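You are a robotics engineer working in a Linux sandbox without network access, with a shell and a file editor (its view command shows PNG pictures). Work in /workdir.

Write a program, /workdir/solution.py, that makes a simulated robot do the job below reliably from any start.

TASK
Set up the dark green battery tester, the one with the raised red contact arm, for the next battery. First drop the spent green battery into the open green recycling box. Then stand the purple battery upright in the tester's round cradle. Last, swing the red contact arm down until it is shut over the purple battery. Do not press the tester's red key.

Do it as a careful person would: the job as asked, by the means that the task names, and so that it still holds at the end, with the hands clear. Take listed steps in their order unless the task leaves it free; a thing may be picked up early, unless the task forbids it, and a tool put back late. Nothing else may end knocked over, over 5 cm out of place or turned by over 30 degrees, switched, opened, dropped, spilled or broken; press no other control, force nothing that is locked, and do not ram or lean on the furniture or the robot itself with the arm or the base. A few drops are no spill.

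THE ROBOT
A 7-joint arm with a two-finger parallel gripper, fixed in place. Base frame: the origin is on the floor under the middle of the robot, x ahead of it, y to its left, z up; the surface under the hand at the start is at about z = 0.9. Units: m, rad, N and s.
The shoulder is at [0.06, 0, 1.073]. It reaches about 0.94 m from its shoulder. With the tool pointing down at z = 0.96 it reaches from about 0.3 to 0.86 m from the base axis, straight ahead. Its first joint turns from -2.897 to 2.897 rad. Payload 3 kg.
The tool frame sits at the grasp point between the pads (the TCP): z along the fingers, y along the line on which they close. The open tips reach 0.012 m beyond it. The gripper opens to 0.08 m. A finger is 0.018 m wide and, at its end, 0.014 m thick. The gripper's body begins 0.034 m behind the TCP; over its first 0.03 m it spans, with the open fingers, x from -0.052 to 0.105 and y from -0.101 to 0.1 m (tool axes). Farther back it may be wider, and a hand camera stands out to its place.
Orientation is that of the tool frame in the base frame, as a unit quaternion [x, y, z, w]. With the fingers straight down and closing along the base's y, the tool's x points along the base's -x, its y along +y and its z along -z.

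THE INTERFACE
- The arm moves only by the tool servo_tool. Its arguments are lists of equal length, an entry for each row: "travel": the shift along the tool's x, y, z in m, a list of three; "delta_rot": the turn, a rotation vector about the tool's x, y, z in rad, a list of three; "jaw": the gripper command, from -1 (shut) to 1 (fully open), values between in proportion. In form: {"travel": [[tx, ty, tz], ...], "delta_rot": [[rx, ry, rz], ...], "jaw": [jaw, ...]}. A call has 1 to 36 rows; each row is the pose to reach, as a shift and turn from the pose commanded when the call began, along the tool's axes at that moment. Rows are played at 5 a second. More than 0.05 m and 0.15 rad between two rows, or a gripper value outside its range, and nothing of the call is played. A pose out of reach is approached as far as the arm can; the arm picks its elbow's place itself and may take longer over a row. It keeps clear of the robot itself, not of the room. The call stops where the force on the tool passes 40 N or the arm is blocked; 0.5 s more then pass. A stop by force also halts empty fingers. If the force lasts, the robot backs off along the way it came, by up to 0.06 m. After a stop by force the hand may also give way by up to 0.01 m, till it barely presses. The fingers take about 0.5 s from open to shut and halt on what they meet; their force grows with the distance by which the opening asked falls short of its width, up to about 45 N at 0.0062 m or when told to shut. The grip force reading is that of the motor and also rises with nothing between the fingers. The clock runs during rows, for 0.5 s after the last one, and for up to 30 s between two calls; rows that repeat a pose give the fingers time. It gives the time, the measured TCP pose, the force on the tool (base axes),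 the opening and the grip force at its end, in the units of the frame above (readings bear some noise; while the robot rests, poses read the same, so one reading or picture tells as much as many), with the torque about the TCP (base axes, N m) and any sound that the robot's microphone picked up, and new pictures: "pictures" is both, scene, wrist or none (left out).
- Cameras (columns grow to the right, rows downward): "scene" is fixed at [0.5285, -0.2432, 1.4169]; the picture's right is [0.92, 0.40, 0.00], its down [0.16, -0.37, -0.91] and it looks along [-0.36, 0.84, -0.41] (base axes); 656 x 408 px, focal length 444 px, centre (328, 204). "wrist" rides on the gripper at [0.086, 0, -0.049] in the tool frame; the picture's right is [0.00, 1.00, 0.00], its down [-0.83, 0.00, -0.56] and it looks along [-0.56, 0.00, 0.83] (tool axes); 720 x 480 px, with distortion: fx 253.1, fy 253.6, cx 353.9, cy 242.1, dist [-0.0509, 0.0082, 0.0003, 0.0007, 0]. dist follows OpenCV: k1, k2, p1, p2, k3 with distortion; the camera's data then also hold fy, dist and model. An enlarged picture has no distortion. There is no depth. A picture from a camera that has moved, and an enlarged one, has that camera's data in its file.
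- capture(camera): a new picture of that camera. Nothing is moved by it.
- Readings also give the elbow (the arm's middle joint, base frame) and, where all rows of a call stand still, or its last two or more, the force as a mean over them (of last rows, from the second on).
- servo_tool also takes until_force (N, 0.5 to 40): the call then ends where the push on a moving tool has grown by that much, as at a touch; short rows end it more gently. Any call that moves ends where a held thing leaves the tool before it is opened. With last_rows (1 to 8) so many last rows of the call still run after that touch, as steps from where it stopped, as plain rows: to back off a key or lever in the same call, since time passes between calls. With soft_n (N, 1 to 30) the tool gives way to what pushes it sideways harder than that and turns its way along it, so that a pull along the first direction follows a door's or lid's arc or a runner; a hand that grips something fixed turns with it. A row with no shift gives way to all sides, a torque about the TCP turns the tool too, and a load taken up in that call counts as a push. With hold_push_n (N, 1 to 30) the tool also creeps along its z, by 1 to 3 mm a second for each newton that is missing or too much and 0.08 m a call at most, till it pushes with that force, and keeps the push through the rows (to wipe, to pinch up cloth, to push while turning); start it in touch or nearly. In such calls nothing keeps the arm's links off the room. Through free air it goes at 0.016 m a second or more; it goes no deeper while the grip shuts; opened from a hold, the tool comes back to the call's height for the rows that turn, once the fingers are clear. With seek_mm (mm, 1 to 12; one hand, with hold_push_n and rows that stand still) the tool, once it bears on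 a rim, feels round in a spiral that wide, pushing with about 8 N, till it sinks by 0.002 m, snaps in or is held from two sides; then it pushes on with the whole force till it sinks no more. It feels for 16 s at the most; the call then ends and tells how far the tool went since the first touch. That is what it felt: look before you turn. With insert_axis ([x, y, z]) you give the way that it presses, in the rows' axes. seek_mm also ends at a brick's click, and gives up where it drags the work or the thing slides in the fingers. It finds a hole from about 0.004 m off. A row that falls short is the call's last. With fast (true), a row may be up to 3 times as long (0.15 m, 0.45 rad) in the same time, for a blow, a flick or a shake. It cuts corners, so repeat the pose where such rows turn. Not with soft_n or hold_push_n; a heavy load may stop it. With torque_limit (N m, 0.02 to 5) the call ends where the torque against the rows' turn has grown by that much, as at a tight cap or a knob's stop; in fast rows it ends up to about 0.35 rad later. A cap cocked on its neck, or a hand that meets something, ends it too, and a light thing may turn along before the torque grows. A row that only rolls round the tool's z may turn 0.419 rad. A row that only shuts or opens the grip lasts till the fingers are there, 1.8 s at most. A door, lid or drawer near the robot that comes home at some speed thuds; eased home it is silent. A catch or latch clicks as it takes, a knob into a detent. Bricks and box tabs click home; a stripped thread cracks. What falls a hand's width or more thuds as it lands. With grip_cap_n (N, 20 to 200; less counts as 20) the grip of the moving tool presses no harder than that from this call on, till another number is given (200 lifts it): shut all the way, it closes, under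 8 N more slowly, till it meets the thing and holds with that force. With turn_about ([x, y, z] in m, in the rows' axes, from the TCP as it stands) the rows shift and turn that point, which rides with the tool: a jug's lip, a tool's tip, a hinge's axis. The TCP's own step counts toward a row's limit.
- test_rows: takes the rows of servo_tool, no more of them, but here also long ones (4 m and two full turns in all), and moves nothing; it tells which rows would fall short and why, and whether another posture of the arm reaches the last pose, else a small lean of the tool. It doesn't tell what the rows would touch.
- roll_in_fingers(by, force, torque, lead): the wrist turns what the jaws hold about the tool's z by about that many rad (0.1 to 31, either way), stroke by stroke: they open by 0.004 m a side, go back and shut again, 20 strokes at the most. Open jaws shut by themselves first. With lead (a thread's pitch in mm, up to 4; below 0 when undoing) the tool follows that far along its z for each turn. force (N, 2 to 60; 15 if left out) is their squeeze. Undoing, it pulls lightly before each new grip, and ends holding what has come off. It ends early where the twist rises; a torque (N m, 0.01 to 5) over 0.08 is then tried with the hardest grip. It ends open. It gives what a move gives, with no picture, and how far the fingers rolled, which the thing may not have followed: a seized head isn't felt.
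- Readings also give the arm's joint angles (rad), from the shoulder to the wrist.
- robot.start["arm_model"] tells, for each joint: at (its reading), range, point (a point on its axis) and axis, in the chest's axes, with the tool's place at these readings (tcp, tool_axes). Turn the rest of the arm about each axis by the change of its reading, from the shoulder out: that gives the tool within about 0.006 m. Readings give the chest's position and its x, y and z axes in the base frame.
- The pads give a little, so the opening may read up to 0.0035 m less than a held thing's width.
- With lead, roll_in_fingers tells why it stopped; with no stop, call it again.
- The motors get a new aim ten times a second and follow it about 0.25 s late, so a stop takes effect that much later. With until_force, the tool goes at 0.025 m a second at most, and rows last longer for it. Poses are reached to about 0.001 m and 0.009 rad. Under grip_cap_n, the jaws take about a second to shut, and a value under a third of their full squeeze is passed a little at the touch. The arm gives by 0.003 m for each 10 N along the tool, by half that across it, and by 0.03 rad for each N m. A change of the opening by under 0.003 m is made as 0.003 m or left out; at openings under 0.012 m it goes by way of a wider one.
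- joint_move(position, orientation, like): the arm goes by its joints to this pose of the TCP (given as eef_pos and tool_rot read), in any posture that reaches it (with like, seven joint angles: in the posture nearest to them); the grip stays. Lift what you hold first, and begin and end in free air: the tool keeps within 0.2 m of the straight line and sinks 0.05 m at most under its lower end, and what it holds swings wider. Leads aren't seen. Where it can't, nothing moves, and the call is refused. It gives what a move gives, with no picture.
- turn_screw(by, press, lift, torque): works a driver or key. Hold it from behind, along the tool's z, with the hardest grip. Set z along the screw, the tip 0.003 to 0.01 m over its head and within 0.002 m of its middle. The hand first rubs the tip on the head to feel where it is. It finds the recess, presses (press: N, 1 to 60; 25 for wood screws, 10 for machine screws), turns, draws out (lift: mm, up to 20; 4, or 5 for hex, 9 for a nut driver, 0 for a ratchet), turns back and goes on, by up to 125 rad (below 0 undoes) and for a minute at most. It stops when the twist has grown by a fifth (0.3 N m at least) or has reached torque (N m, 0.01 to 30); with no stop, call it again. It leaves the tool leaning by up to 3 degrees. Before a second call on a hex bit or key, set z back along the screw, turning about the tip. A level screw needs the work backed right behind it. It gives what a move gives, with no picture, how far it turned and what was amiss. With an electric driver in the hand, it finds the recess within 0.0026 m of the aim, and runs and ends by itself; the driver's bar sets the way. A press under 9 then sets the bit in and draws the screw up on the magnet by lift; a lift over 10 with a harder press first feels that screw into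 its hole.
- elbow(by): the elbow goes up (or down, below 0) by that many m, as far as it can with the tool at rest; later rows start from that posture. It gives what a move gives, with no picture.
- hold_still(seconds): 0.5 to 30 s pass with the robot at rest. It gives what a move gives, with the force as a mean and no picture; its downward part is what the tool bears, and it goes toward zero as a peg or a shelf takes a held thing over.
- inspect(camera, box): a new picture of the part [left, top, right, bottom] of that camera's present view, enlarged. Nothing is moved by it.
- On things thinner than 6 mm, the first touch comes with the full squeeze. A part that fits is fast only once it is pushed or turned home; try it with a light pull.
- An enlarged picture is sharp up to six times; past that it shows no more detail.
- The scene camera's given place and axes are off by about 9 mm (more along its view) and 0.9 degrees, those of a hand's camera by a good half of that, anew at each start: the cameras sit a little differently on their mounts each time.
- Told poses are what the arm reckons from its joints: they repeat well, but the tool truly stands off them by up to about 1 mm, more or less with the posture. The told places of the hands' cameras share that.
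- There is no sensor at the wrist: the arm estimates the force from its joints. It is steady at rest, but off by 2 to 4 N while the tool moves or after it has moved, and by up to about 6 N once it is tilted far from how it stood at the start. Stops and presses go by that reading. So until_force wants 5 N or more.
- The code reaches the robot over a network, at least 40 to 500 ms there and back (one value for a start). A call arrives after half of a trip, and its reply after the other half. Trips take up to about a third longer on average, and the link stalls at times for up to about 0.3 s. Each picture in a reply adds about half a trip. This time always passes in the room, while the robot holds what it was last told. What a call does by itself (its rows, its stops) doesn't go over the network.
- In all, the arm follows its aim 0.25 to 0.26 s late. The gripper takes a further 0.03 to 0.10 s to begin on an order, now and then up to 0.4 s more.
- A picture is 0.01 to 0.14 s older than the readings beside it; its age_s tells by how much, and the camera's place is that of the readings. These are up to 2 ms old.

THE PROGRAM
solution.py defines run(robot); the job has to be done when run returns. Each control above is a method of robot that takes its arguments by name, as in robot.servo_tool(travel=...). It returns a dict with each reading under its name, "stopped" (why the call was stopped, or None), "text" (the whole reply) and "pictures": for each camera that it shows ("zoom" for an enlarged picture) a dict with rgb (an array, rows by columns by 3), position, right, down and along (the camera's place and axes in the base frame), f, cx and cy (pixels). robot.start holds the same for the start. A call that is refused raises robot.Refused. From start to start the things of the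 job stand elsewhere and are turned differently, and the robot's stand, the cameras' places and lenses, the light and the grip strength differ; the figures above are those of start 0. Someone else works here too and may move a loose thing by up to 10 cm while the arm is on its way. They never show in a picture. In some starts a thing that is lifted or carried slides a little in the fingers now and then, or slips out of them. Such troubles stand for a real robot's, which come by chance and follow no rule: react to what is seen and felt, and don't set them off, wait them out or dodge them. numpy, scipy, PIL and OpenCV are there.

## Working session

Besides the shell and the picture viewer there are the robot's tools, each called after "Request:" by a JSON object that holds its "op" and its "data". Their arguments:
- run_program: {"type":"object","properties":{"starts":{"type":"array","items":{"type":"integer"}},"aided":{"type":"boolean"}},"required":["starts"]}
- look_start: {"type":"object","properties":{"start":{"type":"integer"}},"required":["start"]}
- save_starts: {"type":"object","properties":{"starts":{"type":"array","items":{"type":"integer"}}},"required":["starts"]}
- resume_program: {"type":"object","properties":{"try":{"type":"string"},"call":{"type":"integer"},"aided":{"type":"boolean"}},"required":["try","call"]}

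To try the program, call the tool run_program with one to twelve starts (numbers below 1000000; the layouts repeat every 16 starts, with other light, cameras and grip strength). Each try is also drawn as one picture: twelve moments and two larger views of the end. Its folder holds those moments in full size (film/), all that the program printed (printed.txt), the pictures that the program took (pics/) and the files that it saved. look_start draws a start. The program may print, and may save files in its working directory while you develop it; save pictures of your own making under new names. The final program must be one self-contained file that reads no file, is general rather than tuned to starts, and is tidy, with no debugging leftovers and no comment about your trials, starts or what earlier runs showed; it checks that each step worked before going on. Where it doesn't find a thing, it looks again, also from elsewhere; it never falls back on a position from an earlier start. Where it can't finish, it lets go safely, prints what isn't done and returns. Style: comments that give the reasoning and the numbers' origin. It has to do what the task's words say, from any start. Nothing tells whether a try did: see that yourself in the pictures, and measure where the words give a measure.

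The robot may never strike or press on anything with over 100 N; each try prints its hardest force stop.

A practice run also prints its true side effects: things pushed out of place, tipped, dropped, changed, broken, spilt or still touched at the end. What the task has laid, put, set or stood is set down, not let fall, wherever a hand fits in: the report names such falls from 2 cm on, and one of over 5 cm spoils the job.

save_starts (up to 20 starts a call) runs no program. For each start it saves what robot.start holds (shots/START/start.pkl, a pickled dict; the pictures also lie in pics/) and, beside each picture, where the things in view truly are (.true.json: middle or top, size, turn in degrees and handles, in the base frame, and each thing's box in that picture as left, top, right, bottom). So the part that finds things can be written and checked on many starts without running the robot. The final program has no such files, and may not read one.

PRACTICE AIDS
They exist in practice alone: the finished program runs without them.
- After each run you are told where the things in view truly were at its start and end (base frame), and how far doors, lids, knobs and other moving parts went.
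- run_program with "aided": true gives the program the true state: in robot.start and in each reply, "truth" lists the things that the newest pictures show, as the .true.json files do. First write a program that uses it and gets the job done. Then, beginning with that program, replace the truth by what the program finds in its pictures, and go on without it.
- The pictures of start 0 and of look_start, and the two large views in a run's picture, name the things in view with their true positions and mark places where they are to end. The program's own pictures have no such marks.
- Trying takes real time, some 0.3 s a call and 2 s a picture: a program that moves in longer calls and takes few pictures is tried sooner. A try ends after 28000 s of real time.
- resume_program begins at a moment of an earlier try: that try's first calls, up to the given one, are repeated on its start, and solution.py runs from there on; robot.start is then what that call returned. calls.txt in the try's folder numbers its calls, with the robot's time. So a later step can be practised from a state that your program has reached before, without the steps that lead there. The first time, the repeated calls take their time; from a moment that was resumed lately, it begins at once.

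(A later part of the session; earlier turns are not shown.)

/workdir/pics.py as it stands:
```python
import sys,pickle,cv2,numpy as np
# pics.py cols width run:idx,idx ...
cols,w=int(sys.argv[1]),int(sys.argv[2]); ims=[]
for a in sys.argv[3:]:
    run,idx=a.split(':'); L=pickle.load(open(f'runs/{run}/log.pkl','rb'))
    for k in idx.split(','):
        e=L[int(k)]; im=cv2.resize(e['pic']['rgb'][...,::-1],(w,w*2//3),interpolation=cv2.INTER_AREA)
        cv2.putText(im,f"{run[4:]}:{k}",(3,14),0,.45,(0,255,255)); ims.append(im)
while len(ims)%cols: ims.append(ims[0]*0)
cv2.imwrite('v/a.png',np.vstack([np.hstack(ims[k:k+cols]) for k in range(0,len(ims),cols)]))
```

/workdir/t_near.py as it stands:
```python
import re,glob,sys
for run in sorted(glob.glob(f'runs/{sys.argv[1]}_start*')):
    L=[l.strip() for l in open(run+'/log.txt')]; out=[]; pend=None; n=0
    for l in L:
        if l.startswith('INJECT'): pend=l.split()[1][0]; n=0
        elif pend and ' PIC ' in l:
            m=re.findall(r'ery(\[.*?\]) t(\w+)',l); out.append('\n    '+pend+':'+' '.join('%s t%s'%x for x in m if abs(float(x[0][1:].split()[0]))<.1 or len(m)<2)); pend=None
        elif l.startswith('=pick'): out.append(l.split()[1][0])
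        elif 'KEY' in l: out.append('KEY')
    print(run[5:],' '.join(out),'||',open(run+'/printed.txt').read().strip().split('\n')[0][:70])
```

Request:
{"op": "run_program", "data": {"starts": [6000,6001,6002,6003,6004,6005,6006,6007], "aided": true}}

```text
start 6000: the program ran to its end; ended at 434 s after 316 calls; force stops 0; side effects: none; picture: runs/064_start6000/film.png
truly, at the start (base frame, m): battery middle [0.267, 0.536, 0.965], turned -135.0 degrees; battery recycling box middle [0.361, 0.636, 0.965], turned -47.0 degrees; battery middle [0.307, 0.218, 0.93], turned 119.0 degrees; battery cradle top [0.267, 0.536, 0.935], turned -45.0 degrees; battery tester contact arm middle [0.307, 0.576, 1.052], turned to 105.0 degrees (shut 0.0, open 105.0); battery test key middle [0.304, 0.46, 0.942], slid to -0.0 (shut 0.0, open 0.003); light bulb middle [0.38, 0.281, 0.956], turned -135.0 degrees; light bulb middle [0.437, 0.225, 0.956], turned -135.0 degrees; soap press lever middle [0.042, 0.65, 1.217], turned to -0.0 degrees (shut 0.0, open 55.0); bulb test key middle [0.55, 0.274, 0.957], slid to -0.0 (shut 0.0, open 0.003); soap press ram middle [0.069, 0.677, 1.051], slid to 0.0 (shut 0.0, open 0.037); light bulb middle [0.494, 0.168, 0.956], turned -135.0 degrees; soap press punch middle [0.069, 0.677, 1.001], slid to -0.0 (shut 0.0, open 0.01)
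truly, at the end (base frame, m): battery recycling box middle [0.373, 0.647, 0.965], turned -51.0 degrees; battery middle [0.268, 0.536, 0.965], turned -135.0 degrees; battery cradle top [0.267, 0.536, 0.935], turned -45.0 degrees; battery tester contact arm middle [0.262, 0.531, 1.005], turned to 1.4 degrees (shut 0.0, open 105.0); battery test key middle [0.304, 0.46, 0.942], slid to -0.0 (shut 0.0, open 0.003); light bulb middle [0.38, 0.281, 0.956], turned -135.0 degrees; soap press lever middle [0.042, 0.65, 1.217], turned to -0.0 degrees (shut 0.0, open 55.0); light bulb middle [0.437, 0.225, 0.956], turned -135.0 degrees; soap press ram middle [0.069, 0.677, 1.051], slid to 0.0 (shut 0.0, open 0.037); soap bar middle [-0.013, 0.477, 0.913], turned -45.0 degrees; soap press punch middle [0.069, 0.677, 1.001], slid to -0.0 (shut 0.0, open 0.01); light bulb middle [0.494, 0.168, 0.956], turned -135.0 degrees; bulb test key middle [0.55, 0.274, 0.957], slid to -0.0 (shut 0.0, open 0.003)
truly, parts that move: battery tester contact arm turns from 0 (shut) to 105 (open) degrees: 105 at the start, 1.3 to 105 on the way, 1.4 at the end; battery test key slides from 0 (shut) to 3 (open) mm: -0 at the start, -0 to -0 on the way, -0 at the end; soap press lever turns from 0 (shut) to 55 (open) degrees: -0 at the start, -0 to -0 on the way, -0 at the end; bulb test key slides from 0 (shut) to 3 (open) mm: -0 at the start, -0 to -0 on the way, -0 at the end; soap press ram slides from 0 (shut) to 37 (open) mm: 0 at the start, 0 to 0 on the way, 0 at the end; soap press punch slides from 0 (shut) to 10 (open) mm: -0 at the start, -0 to -0 on the way, -0 at the end
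Done.

start 6001: the program ran to its end; ended at 260 s after 197 calls; force stops 0; side effects: none; picture: runs/064_start6001/film.png
truly, at the start (base frame, m): battery middle [0.267, 0.536, 0.965], turned -135.0 degrees; battery recycling box middle [0.486, 0.536, 0.965], turned -45.0 degrees; battery middle [0.228, 0.312, 0.93], turned -177.0 degrees; battery cradle top [0.267, 0.536, 0.935], turned -45.0 degrees; battery tester contact arm middle [0.307, 0.576, 1.052], turned to 105.0 degrees (shut 0.0, open 105.0); soap press lever middle [0.042, 0.65, 1.217], turned to -0.0 degrees (shut 0.0, open 55.0); battery test key middle [0.304, 0.46, 0.942], slid to -0.0 (shut 0.0, open 0.003); soap press ram middle [0.069, 0.677, 1.051], slid to 0.0 (shut 0.0, open 0.037); light bulb middle [0.38, 0.281, 0.956], turned -135.0 degrees; duster middle [0.207, 0.867, 1.309], its own corners [[0.125, 0.938, 1.238], [0.271, 0.789, 1.242], [0.284, 0.801, 1.24], [0.139, 0.95, 1.242]], 13% lying open
truly, at the end (base frame, m): battery recycling box middle [0.486, 0.536, 0.965], turned -45.0 degrees; battery middle [0.201, 0.466, 0.921], turned 126.0 degrees; battery cradle top [0.267, 0.536, 0.935], turned -45.0 degrees; battery tester contact arm middle [0.307, 0.576, 1.052], turned to 105.0 degrees (shut 0.0, open 105.0); battery test key middle [0.304, 0.46, 0.942], slid to -0.0 (shut 0.0, open 0.003); light bulb middle [0.38, 0.281, 0.956], turned -135.0 degrees; soap press lever middle [0.042, 0.65, 1.217], turned to -0.0 degrees (shut 0.0, open 55.0); soap bar middle [0.045, 0.419, 0.913], turned -45.0 degrees; light bulb middle [0.437, 0.225, 0.956], turned -135.0 degrees; soap press ram middle [0.069, 0.677, 1.051], slid to 0.0 (shut 0.0, open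 0.037); soap press punch middle [0.069, 0.677, 1.001], slid to -0.0 (shut 0.0, open 0.01); soap bar middle [-0.033, 0.497, 0.913], turned -45.0 degrees; light bulb middle [0.494, 0.168, 0.956], turned -135.0 degrees; bulb test key middle [0.55, 0.274, 0.957], slid to -0.0 (shut 0.0, open 0.003)
truly, parts that move: battery tester contact arm turns from 0 (shut) to 105 (open) degrees: 105 at the start, 105 to 105 on the way, 105 at the end; soap press lever turns from 0 (shut) to 55 (open) degrees: -0 at the start, -0 to -0 on the way, -0 at the end; battery test key slides from 0 (shut) to 3 (open) mm: -0 at the start, -0 to -0 on the way, -0 at the end; soap press ram slides from 0 (shut) to 37 (open) mm: 0 at the start, 0 to 0 on the way, 0 at the end; soap press punch slides from 0 (shut) to 10 (open) mm: -0 at the start, -0 to -0 on the way, -0 at the end; bulb test key slides from 0 (shut) to 3 (open) mm: -0 at the start, -0 to -0 on the way, -0 at the end
Stopped: the purple battery can't be taken from where it is.
Not done: stand the purple battery in the cradle; shut the contact arm.

start 6002: the program ran to its end; ended at 383 s after 256 calls; force stops 0; side effects: none; picture: runs/064_start6002/film.png
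truly, at the start (base frame, m): battery middle [0.267, 0.536, 0.965], turned -135.0 degrees; battery recycling box middle [0.46, 0.563, 0.965], turned -45.0 degrees; battery middle [0.264, 0.198, 0.93], turned -60.0 degrees; battery cradle top [0.267, 0.536, 0.935], turned -45.0 degrees; battery tester contact arm middle [0.307, 0.576, 1.052], turned to 105.0 degrees (shut 0.0, open 105.0); soap press lever middle [0.042, 0.65, 1.217], turned to -0.0 degrees (shut 0.0, open 55.0); soap press ram middle [0.069, 0.677, 1.051], slid to 0.0 (shut 0.0, open 0.037); soap press punch middle [0.069, 0.677, 1.001], slid to -0.0 (shut 0.0, open 0.01); soap bar middle [-0.06, 0.524, 0.913], turned -45.0 degrees; soap bar middle [0.018, 0.446, 0.913], turned -45.0 degrees; engraver start key middle [-0.157, 0.819, 0.977], slid to -0.0 (shut 0.0, open 0.003); engraver quill middle [-0.122, 0.868, 1.014], slid to -0.0 (shut 0.0, open 0.006); engraver head middle [-0.078, 0.911, 1.067], slid to 0.1 (shut -0.05, open 0.105); engraver bit middle [-0.122, 0.868, 0.994], turned to 0.0 degrees (shut 0.0, open 360.0)
truly, at the end (base frame, m): battery recycling box middle [0.458, 0.561, 0.965], turned -45.0 degrees; battery middle [0.201, 0.358, 0.917], turned 46.0 degrees; battery cradle top [0.267, 0.536, 0.935], turned -45.0 degrees; battery tester contact arm middle [0.307, 0.576, 1.052], turned to 105.0 degrees (shut 0.0, open 105.0); battery test key middle [0.304, 0.46, 0.942], slid to -0.0 (shut 0.0, open 0.003); light bulb middle [0.38, 0.281, 0.956], turned -135.0 degrees; soap press lever middle [0.042, 0.65, 1.217], turned to -0.0 degrees (shut 0.0, open 55.0); light bulb middle [0.437, 0.225, 0.956], turned -135.0 degrees; soap bar middle [0.018, 0.446, 0.913], turned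 -45.0 degrees; soap press ram middle [0.069, 0.677, 1.051], slid to 0.0 (shut 0.0, open 0.037); soap press punch middle [0.069, 0.677, 1.001], slid to -0.0 (shut 0.0, open 0.01); light bulb middle [0.494, 0.168, 0.956], turned -135.0 degrees; bulb test key middle [0.55, 0.274, 0.957], slid to -0.0 (shut 0.0, open 0.003); soap bar middle [-0.06, 0.524, 0.913], turned -45.0 degrees
truly, parts that move: battery tester contact arm turns from 0 (shut) to 105 (open) degrees: 105 at the start, 105 to 105 on the way, 105 at the end; soap press lever turns from 0 (shut) to 55 (open) degrees: -0 at the start, -0 to -0 on the way, -0 at the end; soap press ram slides from 0 (shut) to 37 (open) mm: 0 at the start, 0 to 0 on the way, 0 at the end; soap press punch slides from 0 (shut) to 10 (open) mm: -0 at the start, -0 to -0 on the way, -0 at the end; engraver start key slides from 0 (shut) to 3 (open) mm: -0 at the start, -0 to -0 on the way, -0 at the end; engraver quill slides from 0 (shut) to 6 (open) mm: -0 at the start, -0 to -0 on the way, -0 at the end; engraver head slides from -50 (shut) to 105 (open) mm: 100 at the start, 100 to 100 on the way, 100 at the end; engraver bit turns from 0 (shut) to 360 (open) degrees: 0 at the start, 0 to 0 on the way, 0 at the end
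Stopped: the purple battery can't be taken from where it is.
Not done: stand the purple battery in the cradle; shut the contact arm.

start 6003: the program ran to its end; ended at 304 s after 225 calls; force stops 0; side effects: none; picture: runs/064_start6003/film.png
truly, at the start (base frame, m): battery middle [0.303, 0.571, 0.965], turned -135.0 degrees; battery recycling box middle [0.494, 0.599, 0.965], turned -45.0 degrees; battery middle [0.11, 0.332, 0.93], turned -135.0 degrees; battery cradle top [0.303, 0.571, 0.935], turned -45.0 degrees; battery tester contact arm middle [0.342, 0.611, 1.052], turned to 105.0 degrees (shut 0.0, open 105.0); soap press lever middle [0.078, 0.686, 1.217], turned to -0.0 degrees (shut 0.0, open 55.0); soap press ram middle [0.105, 0.713, 1.051], slid to 0.0 (shut 0.0, open 0.037); soap press punch middle [0.105, 0.713, 1.001], slid to -0.0 (shut 0.0, open 0.01); soap bar middle [-0.026, 0.56, 0.913], turned -45.0 degrees; soap bar middle [0.052, 0.482, 0.913], turned -45.0 degrees; engraver start key middle [-0.122, 0.854, 0.977], slid to -0.0 (shut 0.0, open 0.003); engraver quill middle [-0.086, 0.904, 1.014], slid to -0.0 (shut 0.0, open 0.006)
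truly, at the end (base frame, m): battery recycling box middle [0.494, 0.599, 0.965], turned -45.0 degrees; battery middle [0.302, 0.572, 0.965], turned -167.0 degrees; battery cradle top [0.303, 0.571, 0.935], turned -45.0 degrees; battery tester contact arm middle [0.298, 0.566, 1.005], turned to 1.4 degrees (shut 0.0, open 105.0); battery test key middle [0.339, 0.495, 0.942], slid to -0.0 (shut 0.0, open 0.003); light bulb middle [0.416, 0.317, 0.956], turned -135.0 degrees; soap press lever middle [0.078, 0.686, 1.217], turned to -0.0 degrees (shut 0.0, open 55.0); light bulb middle [0.472, 0.26, 0.956], turned -135.0 degrees; soap bar middle [0.052, 0.482, 0.913], turned -45.0 degrees; soap press ram middle [0.105, 0.713, 1.051], slid to 0.0 (shut 0.0, open 0.037); soap press punch middle [0.105, 0.713, 1.001], slid to -0.0 (shut 0.0, open 0.01); light bulb middle [0.529, 0.204, 0.956], turned -135.0 degrees; bulb test key middle [0.585, 0.31, 0.957], slid to -0.0 (shut 0.0, open 0.003); soap bar middle [-0.026, 0.56, 0.913], turned -45.0 degrees
truly, parts that move: battery tester contact arm turns from 0 (shut) to 105 (open) degrees: 105 at the start, 1.3 to 105 on the way, 1.4 at the end; soap press lever turns from 0 (shut) to 55 (open) degrees: -0 at the start, -0 to -0 on the way, -0 at the end; soap press ram slides from 0 (shut) to 37 (open) mm: 0 at the start, 0 to 0 on the way, 0 at the end; soap press punch slides from 0 (shut) to 10 (open) mm: -0 at the start, -0 to -0 on the way, -0 at the end; engraver start key slides from 0 (shut) to 3 (open) mm: -0 at the start, -0 to -0 on the way, -0 at the end; engraver quill slides from 0 (shut) to 6 (open) mm: -0 at the start, -0 to -0 on the way, -0 at the end; battery test key slides from 0 (shut) to 3 (open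) mm: -0 at the start, -0 to -0 on the way, -0 at the end; bulb test key slides from 0 (shut) to 3 (open) mm: -0 at the start, -0 to -0 on the way, -0 at the end
Done.

start 6004: the program ran to its end; ended at 907 s after 575 calls; force stops 0; side effects: none; picture: runs/064_start6004/film.png
truly, at the start (base frame, m): battery middle [0.267, 0.536, 0.965], turned -135.0 degrees; battery recycling box middle [0.492, 0.53, 0.965], turned -45.0 degrees; battery middle [0.303, 0.129, 0.93], turned -66.0 degrees; battery cradle top [0.267, 0.536, 0.935], turned -45.0 degrees; battery tester contact arm middle [0.307, 0.576, 1.052], turned to 105.0 degrees (shut 0.0, open 105.0); light bulb middle [0.38, 0.281, 0.956], turned -135.0 degrees; light bulb middle [0.437, 0.225, 0.956], turned -135.0 degrees; light bulb middle [0.494, 0.168, 0.956], turned -135.0 degrees; bulb test key middle [0.55, 0.274, 0.957], slid to -0.0 (shut 0.0, open 0.003); battery test key middle [0.304, 0.46, 0.942], slid to -0.0 (shut 0.0, open 0.003); paint tin middle [0.593, 0.069, 0.956], turned -45.0 degrees; paint tin middle [0.508, -0.016, 0.956], turned -45.0 degrees
truly, at the end (base frame, m): battery recycling box middle [0.492, 0.53, 0.965], turned -45.0 degrees; battery middle [0.219, 0.635, 0.93], turned -60.0 degrees; battery cradle top [0.267, 0.536, 0.935], turned -45.0 degrees; battery tester contact arm middle [0.307, 0.576, 1.052], turned to 105.0 degrees (shut 0.0, open 105.0); battery test key middle [0.304, 0.46, 0.942], slid to -0.0 (shut 0.0, open 0.003); light bulb middle [0.38, 0.281, 0.956], turned -135.0 degrees; soap press lever middle [0.042, 0.65, 1.217], turned to -0.0 degrees (shut 0.0, open 55.0); soap bar middle [0.05, 0.414, 0.913],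 turned -45.0 degrees; light bulb middle [0.437, 0.225, 0.956], turned -135.0 degrees; soap press ram middle [0.069, 0.677, 1.051], slid to 0.0 (shut 0.0, open 0.037); soap press punch middle [0.069, 0.677, 1.001], slid to -0.0 (shut 0.0, open 0.01); soap bar middle [-0.028, 0.491, 0.913], turned -45.0 degrees; light bulb middle [0.494, 0.168, 0.956], turned -135.0 degrees; bulb test key middle [0.55, 0.274, 0.957], slid to -0.0 (shut 0.0, open 0.003)
truly, parts that move: battery tester contact arm turns from 0 (shut) to 105 (open) degrees: 105 at the start, 105 to 105 on the way, 105 at the end; bulb test key slides from 0 (shut) to 3 (open) mm: -0 at the start, -0 to -0 on the way, -0 at the end; battery test key slides from 0 (shut) to 3 (open) mm: -0 at the start, -0 to -0 on the way, -0 at the end; soap press lever turns from 0 (shut) to 55 (open) degrees: -0 at the start, -0 to -0 on the way, -0 at the end; soap press ram slides from 0 (shut) to 37 (open) mm: 0 at the start, 0 to 0 on the way, 0 at the end; soap press punch slides from 0 (shut) to 10 (open) mm: -0 at the start, -0 to -0 on the way, -0 at the end
Stopped: the purple battery could not be seated.
Not done: stand the purple battery in the cradle; shut the contact arm.

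start 6005: the program ran to its end; ended at 663 s after 457 calls; force stops 0; side effects: none; picture: runs/064_start6005/film.png
truly, at the start (base frame, m): battery middle [0.618, 0.14, 0.965], turned -180.0 degrees; battery recycling box middle [0.764, 0.029, 0.965], turned 70.0 degrees; battery middle [0.373, -0.18, 0.93], turned 34.0 degrees; battery cradle top [0.618, 0.14, 0.935], turned -90.0 degrees; battery tester contact arm middle [0.674, 0.14, 1.052], turned to 105.0 degrees (shut 0.0, open 105.0); light bulb middle [0.518, -0.2, 0.956], turned 180.0 degrees; light bulb middle [0.518, -0.28, 0.956], turned 180.0 degrees; light bulb middle [0.518, -0.12, 0.956], turned 180.0 degrees; bulb test key middle [0.633, -0.245, 0.957], slid to -0.0 (shut 0.0, open 0.003); paint tin middle [0.518, -0.42, 0.956], turned -90.0 degrees; paint tin middle [0.398, -0.42, 0.956], turned -90.0 degrees; battery test key middle [0.59, 0.06, 0.942], slid to -0.0 (shut 0.0, open 0.003)
truly, at the end (base frame, m): battery recycling box middle [0.767, 0.027, 0.965], turned 72.0 degrees; battery middle [0.667, 0.246, 0.93], turned -135.0 degrees; battery cradle top [0.618, 0.14, 0.935], turned -90.0 degrees; battery tester contact arm middle [0.674, 0.14, 1.052], turned to 105.0 degrees (shut 0.0, open 105.0); battery test key middle [0.59, 0.06, 0.942], slid to -0.0 (shut 0.0, open 0.003); light bulb middle [0.518, -0.12, 0.956], turned 180.0 degrees; soap press lever middle [0.54, 0.38, 1.217], turned to -0.0 degrees (shut 0.0, open 55.0); light bulb middle [0.518, -0.2, 0.956], turned 180.0 degrees; soap press ram middle [0.578, 0.38, 1.051], slid to 0.0 (shut 0.0, open 0.037); soap bar middle [0.378, 0.272, 0.913], turned -90.0 degrees; soap press punch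 middle [0.578, 0.38, 1.001], slid to -0.0 (shut 0.0, open 0.01); light bulb middle [0.518, -0.28, 0.956], turned 180.0 degrees; bulb test key middle [0.633, -0.245, 0.957], slid to -0.0 (shut 0.0, open 0.003)
truly, parts that move: battery tester contact arm turns from 0 (shut) to 105 (open) degrees: 105 at the start, 105 to 105 on the way, 105 at the end; bulb test key slides from 0 (shut) to 3 (open) mm: -0 at the start, -0 to -0 on the way, -0 at the end; battery test key slides from 0 (shut) to 3 (open) mm: -0 at the start, -0 to -0 on the way, -0 at the end; soap press lever turns from 0 (shut) to 55 (open) degrees: -0 at the start, -0 to -0 on the way, -0 at the end; soap press punch slides from 0 (shut) to 10 (open) mm: -0 at the start, -0 to -0 on the way, -0 at the end; soap press ram slides from 0 (shut) to 37 (open) mm: 0 at the start, 0 to 0 on the way, 0 at the end
Stopped: the purple battery could not be seated.
Not done: stand the purple battery in the cradle; shut the contact arm.

start 6006: the program ran to its end; ended at 292 s after 184 calls; force stops 0; side effects: none; picture: runs/064_start6006/film.png
truly, at the start (base frame, m): battery middle [0.267, 0.536, 0.965], turned -135.0 degrees; battery recycling box middle [0.44, 0.57, 0.965], turned -129.0 degrees; battery middle [0.311, 0.303, 0.93], turned -145.0 degrees; battery cradle top [0.267, 0.536, 0.935], turned -45.0 degrees; battery tester contact arm middle [0.307, 0.576, 1.052], turned to 105.0 degrees (shut 0.0, open 105.0); soap cube middle [0.467, 0.475, 1.533], turned -48.0 degrees; wax pot middle [0.363, 0.594, 1.545], turned -49.0 degrees; soap cube middle [0.607, 0.339, 1.533], turned -48.0 degrees; wax pot middle [0.281, 0.673, 1.545], turned -46.0 degrees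; light bulb middle [0.38, 0.281, 0.956], turned -135.0 degrees; soap cube middle [0.676, 0.268, 1.533], turned -44.0 degrees; battery test key middle [0.304, 0.46, 0.942], slid to -0.0 (shut 0.0, open 0.003); light bulb middle [0.437, 0.225, 0.956], turned -135.0 degrees; soap press lever middle [0.042, 0.65, 1.217], turned to -0.0 degrees (shut 0.0, open 55.0)
truly, at the end (base frame, m): battery recycling box middle [0.44, 0.57, 0.965], turned -130.0 degrees; battery middle [0.18, 0.34, 0.93], turned 172.0 degrees; battery cradle top [0.267, 0.536, 0.935], turned -45.0 degrees; battery tester contact arm middle [0.307, 0.576, 1.052], turned to 105.0 degrees (shut 0.0, open 105.0); battery test key middle [0.304, 0.46, 0.942], slid to -0.0 (shut 0.0, open 0.003); light bulb middle [0.38, 0.281, 0.956], turned -135.0 degrees; soap press lever middle [0.042, 0.65, 1.217], turned to -0.0 degrees (shut 0.0, open 55.0); light bulb middle [0.437, 0.225, 0.956], turned -135.0 degrees; soap press ram middle [0.069, 0.677, 1.051], slid to 0.0 (shut 0.0, open 0.037); soap bar middle [-0.012, 0.476, 0.913], turned -45.0 degrees; soap press punch middle [0.069, 0.677, 1.001], slid to -0.0 (shut 0.0, open 0.01); soap cube middle [0.467, 0.475, 1.533], turned -48.0 degrees; wax pot middle [0.363, 0.594, 1.545], turned -49.0 degrees; light bulb middle [0.494, 0.168, 0.956], turned -135.0 degrees; bulb test key middle [0.55, 0.274, 0.957], slid to -0.0 (shut 0.0, open 0.003); wax pot middle [0.281, 0.673, 1.545], turned -46.0 degrees
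truly, parts that move: battery tester contact arm turns from 0 (shut) to 105 (open) degrees: 105 at the start, 105 to 105 on the way, 105 at the end; battery test key slides from 0 (shut) to 3 (open) mm: -0 at the start, -0 to -0 on the way, -0 at the end; soap press lever turns from 0 (shut) to 55 (open) degrees: -0 at the start, -0 to -0 on the way, -0 at the end; soap press ram slides from 0 (shut) to 37 (open) mm: 0 at the start, 0 to 0 on the way, 0 at the end; soap press punch slides from 0 (shut) to 10 (open) mm: -0 at the start, -0 to -0 on the way, -0 at the end; bulb test key slides from 0 (shut) to 3 (open) mm: -0 at the start, -0 to -0 on the way, -0 at the end
Stopped: the purple battery can't be taken from where it is.
Not done: stand the purple battery in the cradle; shut the contact arm.

start 6007: the program ran to its end; ended at 140 s after 92 calls; force stops 0; side effects: none; picture: runs/064_start6007/film.png
truly, at the start (base frame, m): battery middle [0.267, 0.536, 0.965], turned -135.0 degrees; battery recycling box middle [0.486, 0.517, 0.965], turned 105.0 degrees; battery middle [0.217, 0.286, 0.93], turned 131.0 degrees; battery cradle top [0.267, 0.536, 0.935], turned -45.0 degrees; battery tester contact arm middle [0.307, 0.576, 1.052], turned to 105.0 degrees (shut 0.0, open 105.0); soap press lever middle [0.042, 0.65, 1.217], turned to -0.0 degrees (shut 0.0, open 55.0); battery test key middle [0.304, 0.46, 0.942], slid to -0.0 (shut 0.0, open 0.003); light bulb middle [0.38, 0.281, 0.956], turned -135.0 degrees; soap press ram middle [0.069, 0.677, 1.051], slid to 0.0 (shut 0.0, open 0.037); light bulb middle [0.437, 0.225, 0.956], turned -135.0 degrees
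truly, at the end (base frame, m): battery middle [0.307, 0.539, 0.964], turned -68.0 degrees; battery recycling box middle [0.489, 0.529, 0.965], turned 121.0 degrees; battery middle [0.217, 0.286, 0.93], turned 131.0 degrees; battery cradle top [0.267, 0.536, 0.935], turned -45.0 degrees; battery tester contact arm middle [0.307, 0.576, 1.052], turned to 105.0 degrees (shut 0.0, open 105.0); battery test key middle [0.304, 0.46, 0.942], slid to -0.0 (shut 0.0, open 0.003); light bulb middle [0.38, 0.281, 0.956], turned -135.0 degrees; soap press lever middle [0.042, 0.65, 1.217], turned to -0.0 degrees (shut 0.0, open 55.0); light bulb middle [0.437, 0.225, 0.956], turned -135.0 degrees; soap press ram middle [0.069, 0.677, 1.051], slid to 0.0 (shut 0.0, open 0.037); soap bar middle [0.011, 0.453, 0.913], turned -45.0 degrees; soap press punch middle [0.069, 0.677, 1.001], slid to -0.0 (shut 0.0, open 0.01); light bulb middle [0.494, 0.168, 0.956], turned -135.0 degrees; bulb test key middle [0.55, 0.274, 0.957], slid to -0.0 (shut 0.0, open 0.003); soap bar middle [-0.067, 0.531, 0.913], turned -45.0 degrees
truly, parts that move: battery tester contact arm turns from 0 (shut) to 105 (open) degrees: 105 at the start, 105 to 105 on the way, 105 at the end; soap press lever turns from 0 (shut) to 55 (open) degrees: -0 at the start, -0 to -0 on the way, -0 at the end; battery test key slides from 0 (shut) to 3 (open) mm: -0 at the start, -0 to -0 on the way, -0 at the end; soap press ram slides from 0 (shut) to 37 (open) mm: 0 at the start, 0 to 0 on the way, 0 at the end; soap press punch slides from 0 (shut) to 10 (open) mm: -0 at the start, -0 to -0 on the way, -0 at the end; bulb test key slides from 0 (shut) to 3 (open) mm: -0 at the start, -0 to -0 on the way, -0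 at the end
Stopped: the green battery can't be taken from where it is.
Not done: drop the green battery into the box; stand the purple battery in the cradle; shut the contact arm.
```

```bash
cd /workdir && python3 t_near.py 064
```

```text
064_start6000 T 
    g: T T T 
    p:[-0.0068 -0.0151 0.971] t69 F F F F T T T 
    p: T T || Done.
064_start6001 T 
    g: F T T 
    p: T F T T 
    p:[-0.0968 -0.0037 0.921] t99 F F F F F || Stopped: the purple battery can't be taken from where it is.
064_start6002 F T 
    g:[-0.0081 0.005 0.985] t0 T T F T T T T T 
    p:[-0.0103 0.1535 0.917] t90 T F F F F F || Stopped: the purple battery can't be taken from where it is.
064_start6003 T 
    g: T T 
    p:[-0.0049 0.1485 0.916] t90 T T F T 
    p: T T || Done.
064_start6004 T 
    g:[0.0074 0.002 0.977] t22 T T T T 
    p:[0.0347 0.1111 0.93] t180 T T T T T T T T T T T T T T T T F T T T T T T T T T F T T T T T T T T T T || Stopped: the purple battery could not be seated.
064_start6005 T 
    g:[0.0257 -0.0713 0.952] t90 F T T 
    p: T T T 
    p:[0.0678 0.1117 0.93] t180 T T T T T T T T T T T T T T F F F F T F F F F T F F F F T F F F F T F F || Stopped: the purple battery could not be seated.
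064_start6006 T 
    g:[-0.0614 0.1 0.917] t90 T T 
    p: T T F F F F F || Stopped: the purple battery can't be taken from where it is.
064_start6007 T 
    g:[0.0038 -0.0112 0.976] t33 F F F F F || Stopped: the green battery can't be taken from where it is.
```

```bash
cd /workdir && for s in 6001 6002 6006; do echo == $s; grep -v "PIC\|seated_score\|>sight\|=sight\|>find\|=find\|>grip\|=grip\|>let_go\|=spot_box\|>plan_grasp\|>make_room\|=spot_battery" runs/064_start$s/log.txt | tail -32 | head -22 | cut -c1-170; done
```

```text
== 6001
      =plan_grasp (None, None) (0.6s)
        =plan_grasp (None, None) (0.5s)
        =plan_grasp (None, None) (0.5s)
        =plan_grasp (None, None) (0.6s)
        =plan_grasp (None, None) (0.5s)
        =plan_grasp (None, None) (0.5s)
        =plan_grasp (None, None) (0.5s)
        =plan_grasp (None, None) (0.6s)
  =pick False (4.4s)
  >pick purple B([-0.0685 -0.008 0.9165] ax [-0.23 0.973 0])
      =plan_grasp (None, None) (0.6s)
        =plan_grasp (None, None) (0.5s)
        =plan_grasp (None, None) (0.5s)
        =plan_grasp (None, None) (0.6s)
        =plan_grasp (None, None) (0.5s)
        =plan_grasp (None, None) (0.5s)
        =plan_grasp (None, None) (0.5s)
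        =plan_grasp (None, None) (0.6s)
  =pick False (4.4s)
  >pick purple B([-0.0698 -0.0054 0.9165] ax [-0.345 0.939 0])
      =plan_grasp (None, None) (0.5s)
        =plan_grasp (None, None) (0.6s)
== 6002
      #230 servo r3 t 351 [-0.1701 -0.147 1.063 1.629 0.4487] F [-0.4 -0.1 -0.9] w 0.054 g 0.2 q [1.2 -0.6 -0.3 2.7 0.3 1 -1.7]  
    =travel True (1.2s)
  >pick purple B([-0.1737 -0.0815 0.9165] ax [0.05 -0.999 0])
      =plan_grasp ([-0.1729 -0.0975 0.9195 1.621 0.55], 0.054) (0.1s)
      #233 servo r1 t 353.7 [-0.1702 -0.147 1.063 1.629 0.4487] F [-0.1 0.1 -0.6] w 0.054 g 0.1 q [1.2 -0.6 -0.3 2.7 0.3 1 -1.7]  
      >travel [-0.1715 -0.1262 0.9664 1.621 0.55]
        #235 servo r5 t 357.4 [-0.1712 -0.1257 0.9664 1.618 0.5575] F [-0.6 0.3 -1.7] w 0.054 g 0 q [1.3 -0.4 -0.5 2.8 0.6 0.8 -1.9]  
      =travel True (1.2s)
  =pick False (1.4s)
    >travel [-0.1697 -0.1574 1.057 1.618 0.5575]
      #239 servo r6 t 362.2 [-0.1704 -0.1573 1.058 1.619 0.5545] F [-0.8 0.1 -0.5] w 0.054 g 0.1 q [1.2 -0.6 -0.4 2.7 0.4 1 -1.8]  
    =travel True (1.2s)
  >pick purple B([-0.1736 -0.082 0.9165] ax [0.06 -0.998 0])
      =plan_grasp ([-0.1727 -0.098 0.9195 1.631 0.35], 0.054) (0.1s)
      #242 servo r1 t 364.2 [-0.1703 -0.1572 1.058 1.619 0.5545] F [-0.8 0.1 -1] w 0.054 g 0 q [1.2 -0.6 -0.4 2.7 0.4 1 -1.8]  
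      >travel [-0.1715 -0.1168 0.9712 1.631 0.35]
        #244 servo r5 t 367.5 [-0.1712 -0.1163 0.9709 1.633 0.3546] F [-0.3 0.1 0.3] w 0.054 g 0.1 q [1.3 -0.4 -0.3 2.8 0.4 0.7 -1.7]  
      =travel True (1.1s)
  =pick False (1.3s)
    >travel [-0.1699 -0.1371 1.067 1.633 0.3546]
      #248 servo r3 t 371.8 [-0.1702 -0.1371 1.068 1.634 0.3531] F [0.4 -1.3 -1.8] w 0.054 g 0.1 q [1.2 -0.6 -0.3 2.7 0.2 1 -1.6]  
    =travel True (1.1s)
== 6006
      #158 servo r5 t 256.3 [-0.104 -0.0773 1.042 -0.0032 -1.004] F [1.6 0.9 0.4] w 0.0544 g 0.1 q [0.7 0.4 0.4 1.7 0.2 2 0.3]  
    =travel True (1.2s)
  >pick purple B([-0.2004 -0.0768 0.93] ax [-0 -0 -1])
      =plan_grasp ([-0.2004 -0.0768 0.94 0 -1], 0.054) (0.4s)
      #161 servo r1 t 259.2 [-0.1038 -0.0773 1.042 -0.0048 -1.003] F [1.6 1 0.5] w 0.0544 g 0.2 q [0.7 0.4 0.4 1.7 0.2 2 0.3]  
      >travel [-0.1541 -0.0768 0.9697 0 -1]
        #163 servo r6 t 262.9 [-0.1541 -0.077 0.9698 0.006 -1.008] F [0.8 0.9 3] w 0.0544 g 0 q [0.7 0.3 0.4 2 0.2 1.8 0.3]  
      =travel True (1.2s)
  =pick False (1.9s)
    >travel [-0.1034 -0.0767 1.042 0.006 -1.008]
      #167 servo r5 t 268.4 [-0.1034 -0.0771 1.042 0.0061 -1.003] F [0.9 0.6 0.6] w 0.0544 g 0.1 q [0.7 0.4 0.4 1.7 0.2 2 0.3]  
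    =travel True (1.3s)
  >pick purple B([-0.1999 -0.0783 0.93] ax [-0 -0 -1])
      =plan_grasp ([-0.1999 -0.0783 0.947 0 -1], 0.054) (0.4s)
      #170 servo r1 t 271.3 [-0.1034 -0.0772 1.042 0.0048 -1.004] F [0.9 0.6 0.7] w 0.0544 g 0 q [0.7 0.4 0.4 1.7 0.2 2 0.3]  
      >travel [-0.1537 -0.0783 0.9767 0 -1]
        #172 servo r5 t 274.8 [-0.1538 -0.0779 0.9771 0.0044 -1.008] F [3.2 1.2 2] w 0.0544 g 0 q [0.7 0.3 0.4 2 0.2 1.8 0.3]  
      =travel True (1.2s)
  =pick False (1.9s)
    >travel [-0.103 -0.0777 1.049 0.0044 -1.008]
      #176 servo r5 t 280.1 [-0.1032 -0.0778 1.05 0.0052 -1.003] F [0.4 1.6 1.7] w 0.0544 g 0 q [0.7 0.4 0.4 1.7 0.2 2 0.3]  
    =travel True (1.2s)
```

```bash
cd /workdir && for s in 6001 6002 6006 6007; do echo == $s; grep "PIC\|=spot_battery" runs/064_start$s/log.txt | tail -8 | sed 's/box\[[^;]*;//; s/; cr.*//; s/^ *//' | cut -c1-150; done; echo; grep -A400 INJECT runs/064_start6004/log.txt | grep ">pick\|>put_down\|STOP\|=seat\|=cradle_h\|=travel False" | sed -n 20,34p | cut -c1-190
```

```text
== 6001
#192 PIC 40 wrist ery[0.1661 -0.1557 0.921] t90;  ery[-0.0968 -0.0037 0.921] t99
=spot_battery (B([-0.0672 -0.0059 0.9165] ax [-0.316 0.949 0]), 0.6908) (0.1s)
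#193 PIC 41 wrist ery[0.1661 -0.1557 0.921] t90;  ery[-0.0968 -0.0037 0.921] t99
=spot_battery (B([-0.0673 -0.0059 0.9165] ax [-0.305 0.952 0]), 0.6894) (0.1s)
#194 PIC 42 wrist ery[0.1661 -0.1557 0.921] t90;  ery[-0.0968 -0.0037 0.921] t99
=spot_battery (B([-0.0685 -0.008 0.9165] ax [-0.23 0.973 0]), 0.683) (0.1s)
#195 PIC 43 wrist ery[0.1661 -0.1557 0.921] t90;  ery[-0.0968 -0.0037 0.921] t99
=spot_battery (B([-0.0698 -0.0054 0.9165] ax [-0.345 0.939 0]), 0.6977) (0.1s)
== 6002
#245 PIC 47 wrist ery[0.1322 -0.1109 0.938] t34;  ery[-0.1725 -0.0792 0.917] t90
=spot_battery (None, 0) (0.0s)
#246 PIC 48 wrist ery[0.1322 -0.1109 0.938] t34;  ery[-0.1725 -0.0792 0.917] t90
=spot_battery (None, 0) (0.0s)
#249 PIC 49 wrist ery[0.1322 -0.1109 0.938] t34;  ery[-0.1725 -0.0792 0.917] t90
=spot_battery (B([-0.1736 -0.0808 0.9165] ax [0.045 -0.999 0]), 0.7562) (0.1s)
#254 PIC 50 wrist ery[0.1322 -0.1109 0.938] t34;  ery[-0.1725 -0.0792 0.917] t90
=spot_battery (None, 0) (0.0s)
== 6006
#173 PIC 39 wrist ery[0.1494 -0.0935 0.921] t90;  ery[-0.2014 -0.0781 0.93] t180
=spot_battery (None, 0) (0.0s)
#174 PIC 40 wrist ery[0.1494 -0.0935 0.921] t90;  ery[-0.2014 -0.0781 0.93] t180
=spot_battery (None, 0) (0.0s)
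#177 PIC 41 wrist ery[0.1494 -0.0935 0.921] t90;  ery[-0.2014 -0.0781 0.93] t180
=spot_battery (B([-0.1998 -0.078 0.93] ax [-0 -0 -1]), 0.6445) (0.1s)
#182 PIC 42 wrist ery[0.1494 -0.0935 0.921] t90;  ery[-0.2014 -0.0781 0.93] t180
=spot_battery (None, 0) (0.0s)
== 6007
#73 PIC 16 wrist ery[0.0306 -0.0255 0.964] t119;  ery[-0.2122 -0.1402 0.93] t0
=spot_battery (B([0.0744 -0.0346 0.93] ax [0 0 1]), 0.4436) (0.1s)
#76 PIC 17 wrist ery[0.0306 -0.0255 0.964] t119;  ery[-0.2122 -0.1402 0.93] t0
=spot_battery (B([0.0718 -0.035 0.93] ax [0 0 1]), 0.5706) (0.3s)
#77 PIC 18 wrist ery[0.0306 -0.0255 0.964] t119;  ery[-0.2122 -0.1402 0.93] t0
=spot_battery (B([0.072 -0.0388 0.93] ax [0 0 1]), 0.5571) (0.3s)
#80 PIC 19 wrist ery[0.0306 -0.0255 0.964] t119;  ery[-0.2122 -0.1402 0.93] t0
#92 PIC 20 wrist ery[0.0306 -0.0255 0.964] t119;  ery[-0.2122 -0.1402 0.93] t0

  >pick purple B([-0.1284 -0.0272 0.93] ax [0 0 1])
        =seated_score 0 (0.0s)
    =cradle_heading 0 (0.0s)
    =cradle_heading 0 (0.0s)
  =seat False (2.6s)
      =seated_score 0 (0.0s)
  >pick purple B([0.0358 0.1106 0.93] ax [-0 -0 -1])
        =seated_score 0 (0.0s)
  =seat False (0.0s)
    >put_down
      #127 servo r2 t 171.8 [0.0348 0.1097 0.9406 -1.044 -0.253] F [1.5 -0.1 -1.2] w 0.0331 g 25.7 q [0.9 0.5 0.4 1.8 0.1 0.9 1.5] STOP stopped in row 2: the force on the tool changed by as 
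      =seated_score 0 (0.0s)
  >pick purple B([0.0344 0.1096 0.93] ax [-0 -0 -1])
        =seated_score 0 (0.0s)
  =seat False (0.0s)
```

```bash
cd /workdir && python3 pics.py 3 420 064_start6001:43 064_start6002:47 064_start6006:39 064_start6007:12,15,17; grep -n "#11[0-9] \|#12[0-9] \|put_down" runs/064_start6004/log.txt | sed 's/box\[[^;]*;//; s/; cr.*//' | cut -c1-200 | head -20
```

```text
259:      #110 servo r7 t 146.8 [0.0007 0.0001 1.019 -0.0027 0.3911] F [0.3 -1 -3.6] w 0.0327 g 25.1 q [0.9 0 0.3 2.3 -0.4 0.5 0.7]  
262:      #111 PIC 20 wrist ery[0.1531 -0.1608 0.934] t0;  ery[-0.0011 0.0005 1.009] t1
265:    #112 servo r4 t 149.2 [0.0127 0.0257 1.021 -0.0003 0.3488] F [0.2 0.1 -1.2] w 0.0376 g 0 q [0.9 0.1 0.4 2.2 -0.4 0.6 0.7]  
266:    #113 servo r1 t 150.2 [0.013 0.0257 1.051 -0.0001 0.347] F [-0.2 -0.1 -2.3] w 0.0376 g 0 q [0.9 0 0.4 2.2 -0.3 0.6 0.7]  
267:    #114 servo r1 t 151.4 [0.013 0.0257 1.051 -0.0021 0.349] F [-0.4 -0.1 -2.1] w 0 g 19.4 q [0.9 0 0.4 2.2 -0.3 0.6 0.7]  
270:    #115 servo r2 t 152.5 [0.0126 0.0254 1.071 -0.0021 0.349] F [-0.1 -0.9 -2.6] w 0 g 19.3 q [0.9 0 0.4 2.1 -0.3 0.7 0.7]  
272:      #116 servo r1 t 153.9 [0.0126 0.0254 1.071 -0.0021 0.349] F [0.1 -0.6 -2.6] w 0.0536 g 0.1 q [0.9 0 0.4 2.1 -0.3 0.7 0.7]  
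273:      #117 servo r4 t 155.4 [-0.0066 0.0252 1.122 -0.0021 0.349] F [0.1 -1.6 -1.6] w 0.0536 g 0 q [0.9 -0.1 0.4 2.1 -0.2 0.8 0.6]  
276:      #118 PIC 21 wrist ery[0.1531 -0.1608 0.934] t0;  ery[0.0347 0.1111 0.93] t180
286:      #120 servo r1 t 157.7 [-0.0064 0.0253 1.122 -0.0021 0.349] F [0.2 -1.6 -1.6] w 0.0536 g 0 q [0.9 -0.1 0.4 2.1 -0.2 0.8 0.6]  
288:        #122 servo r17 t 163.4 [0.0431 0.099 0.9935 -1.044 -0.253] F [0.1 1.3 -1.2] w 0.0536 g 0.1 q [0.9 0.4 0.4 1.7 0.1 1 1.5]  
291:        #123 PIC 22 wrist ery[0.1531 -0.1608 0.934] t0;  ery[0.0347 0.1111 0.93] t180
296:      #124 servo r6 t 166.9 [0.0349 0.1098 0.9407 -1.044 -0.253] F [1 -0.8 -1.5] w 0.0536 g 0.1 q [0.9 0.5 0.4 1.8 0.1 0.9 1.5]  
297:      #125 servo r1 t 168 [0.0349 0.1095 0.9409 -1.044 -0.253] F [1 -0.8 -1.6] w 0.0331 g 24.8 q [0.9 0.5 0.4 1.8 0.1 0.9 1.5]  
299:    #126 servo r3 t 169.3 [0.0343 0.1091 0.966 -1.044 -0.253] F [0.6 -0.1 -3.9] w 0.0331 g 24.6 q [0.9 0.5 0.4 1.7 0.1 1 1.5]  
305:    >put_down
306:      #127 servo r2 t 171.8 [0.0348 0.1097 0.9406 -1.044 -0.253] F [1.5 -0.1 -1.2] w 0.0331 g 25.7 q [0.9 0.5 0.4 1.8 0.1 0.9 1.5] STOP stopped in row 2: the force on the tool changed by as much a
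308:      #128 servo r1 t 172.9 [0.034 0.1091 0.9407 -1.044 -0.253] F [1.5 -0.2 -1.7] w 0.054 g 0.2 q [0.9 0.5 0.4 1.8 0.1 0.9 1.5]  
309:      #129 servo r4 t 174.4 [0.0348 0.1091 0.9956 -1.044 -0.253] F [0.9 0.5 -1.3] w 0.054 g 0.1 q [0.9 0.4 0.4 1.7 0.1 1 1.5]  
341:    >put_down
```

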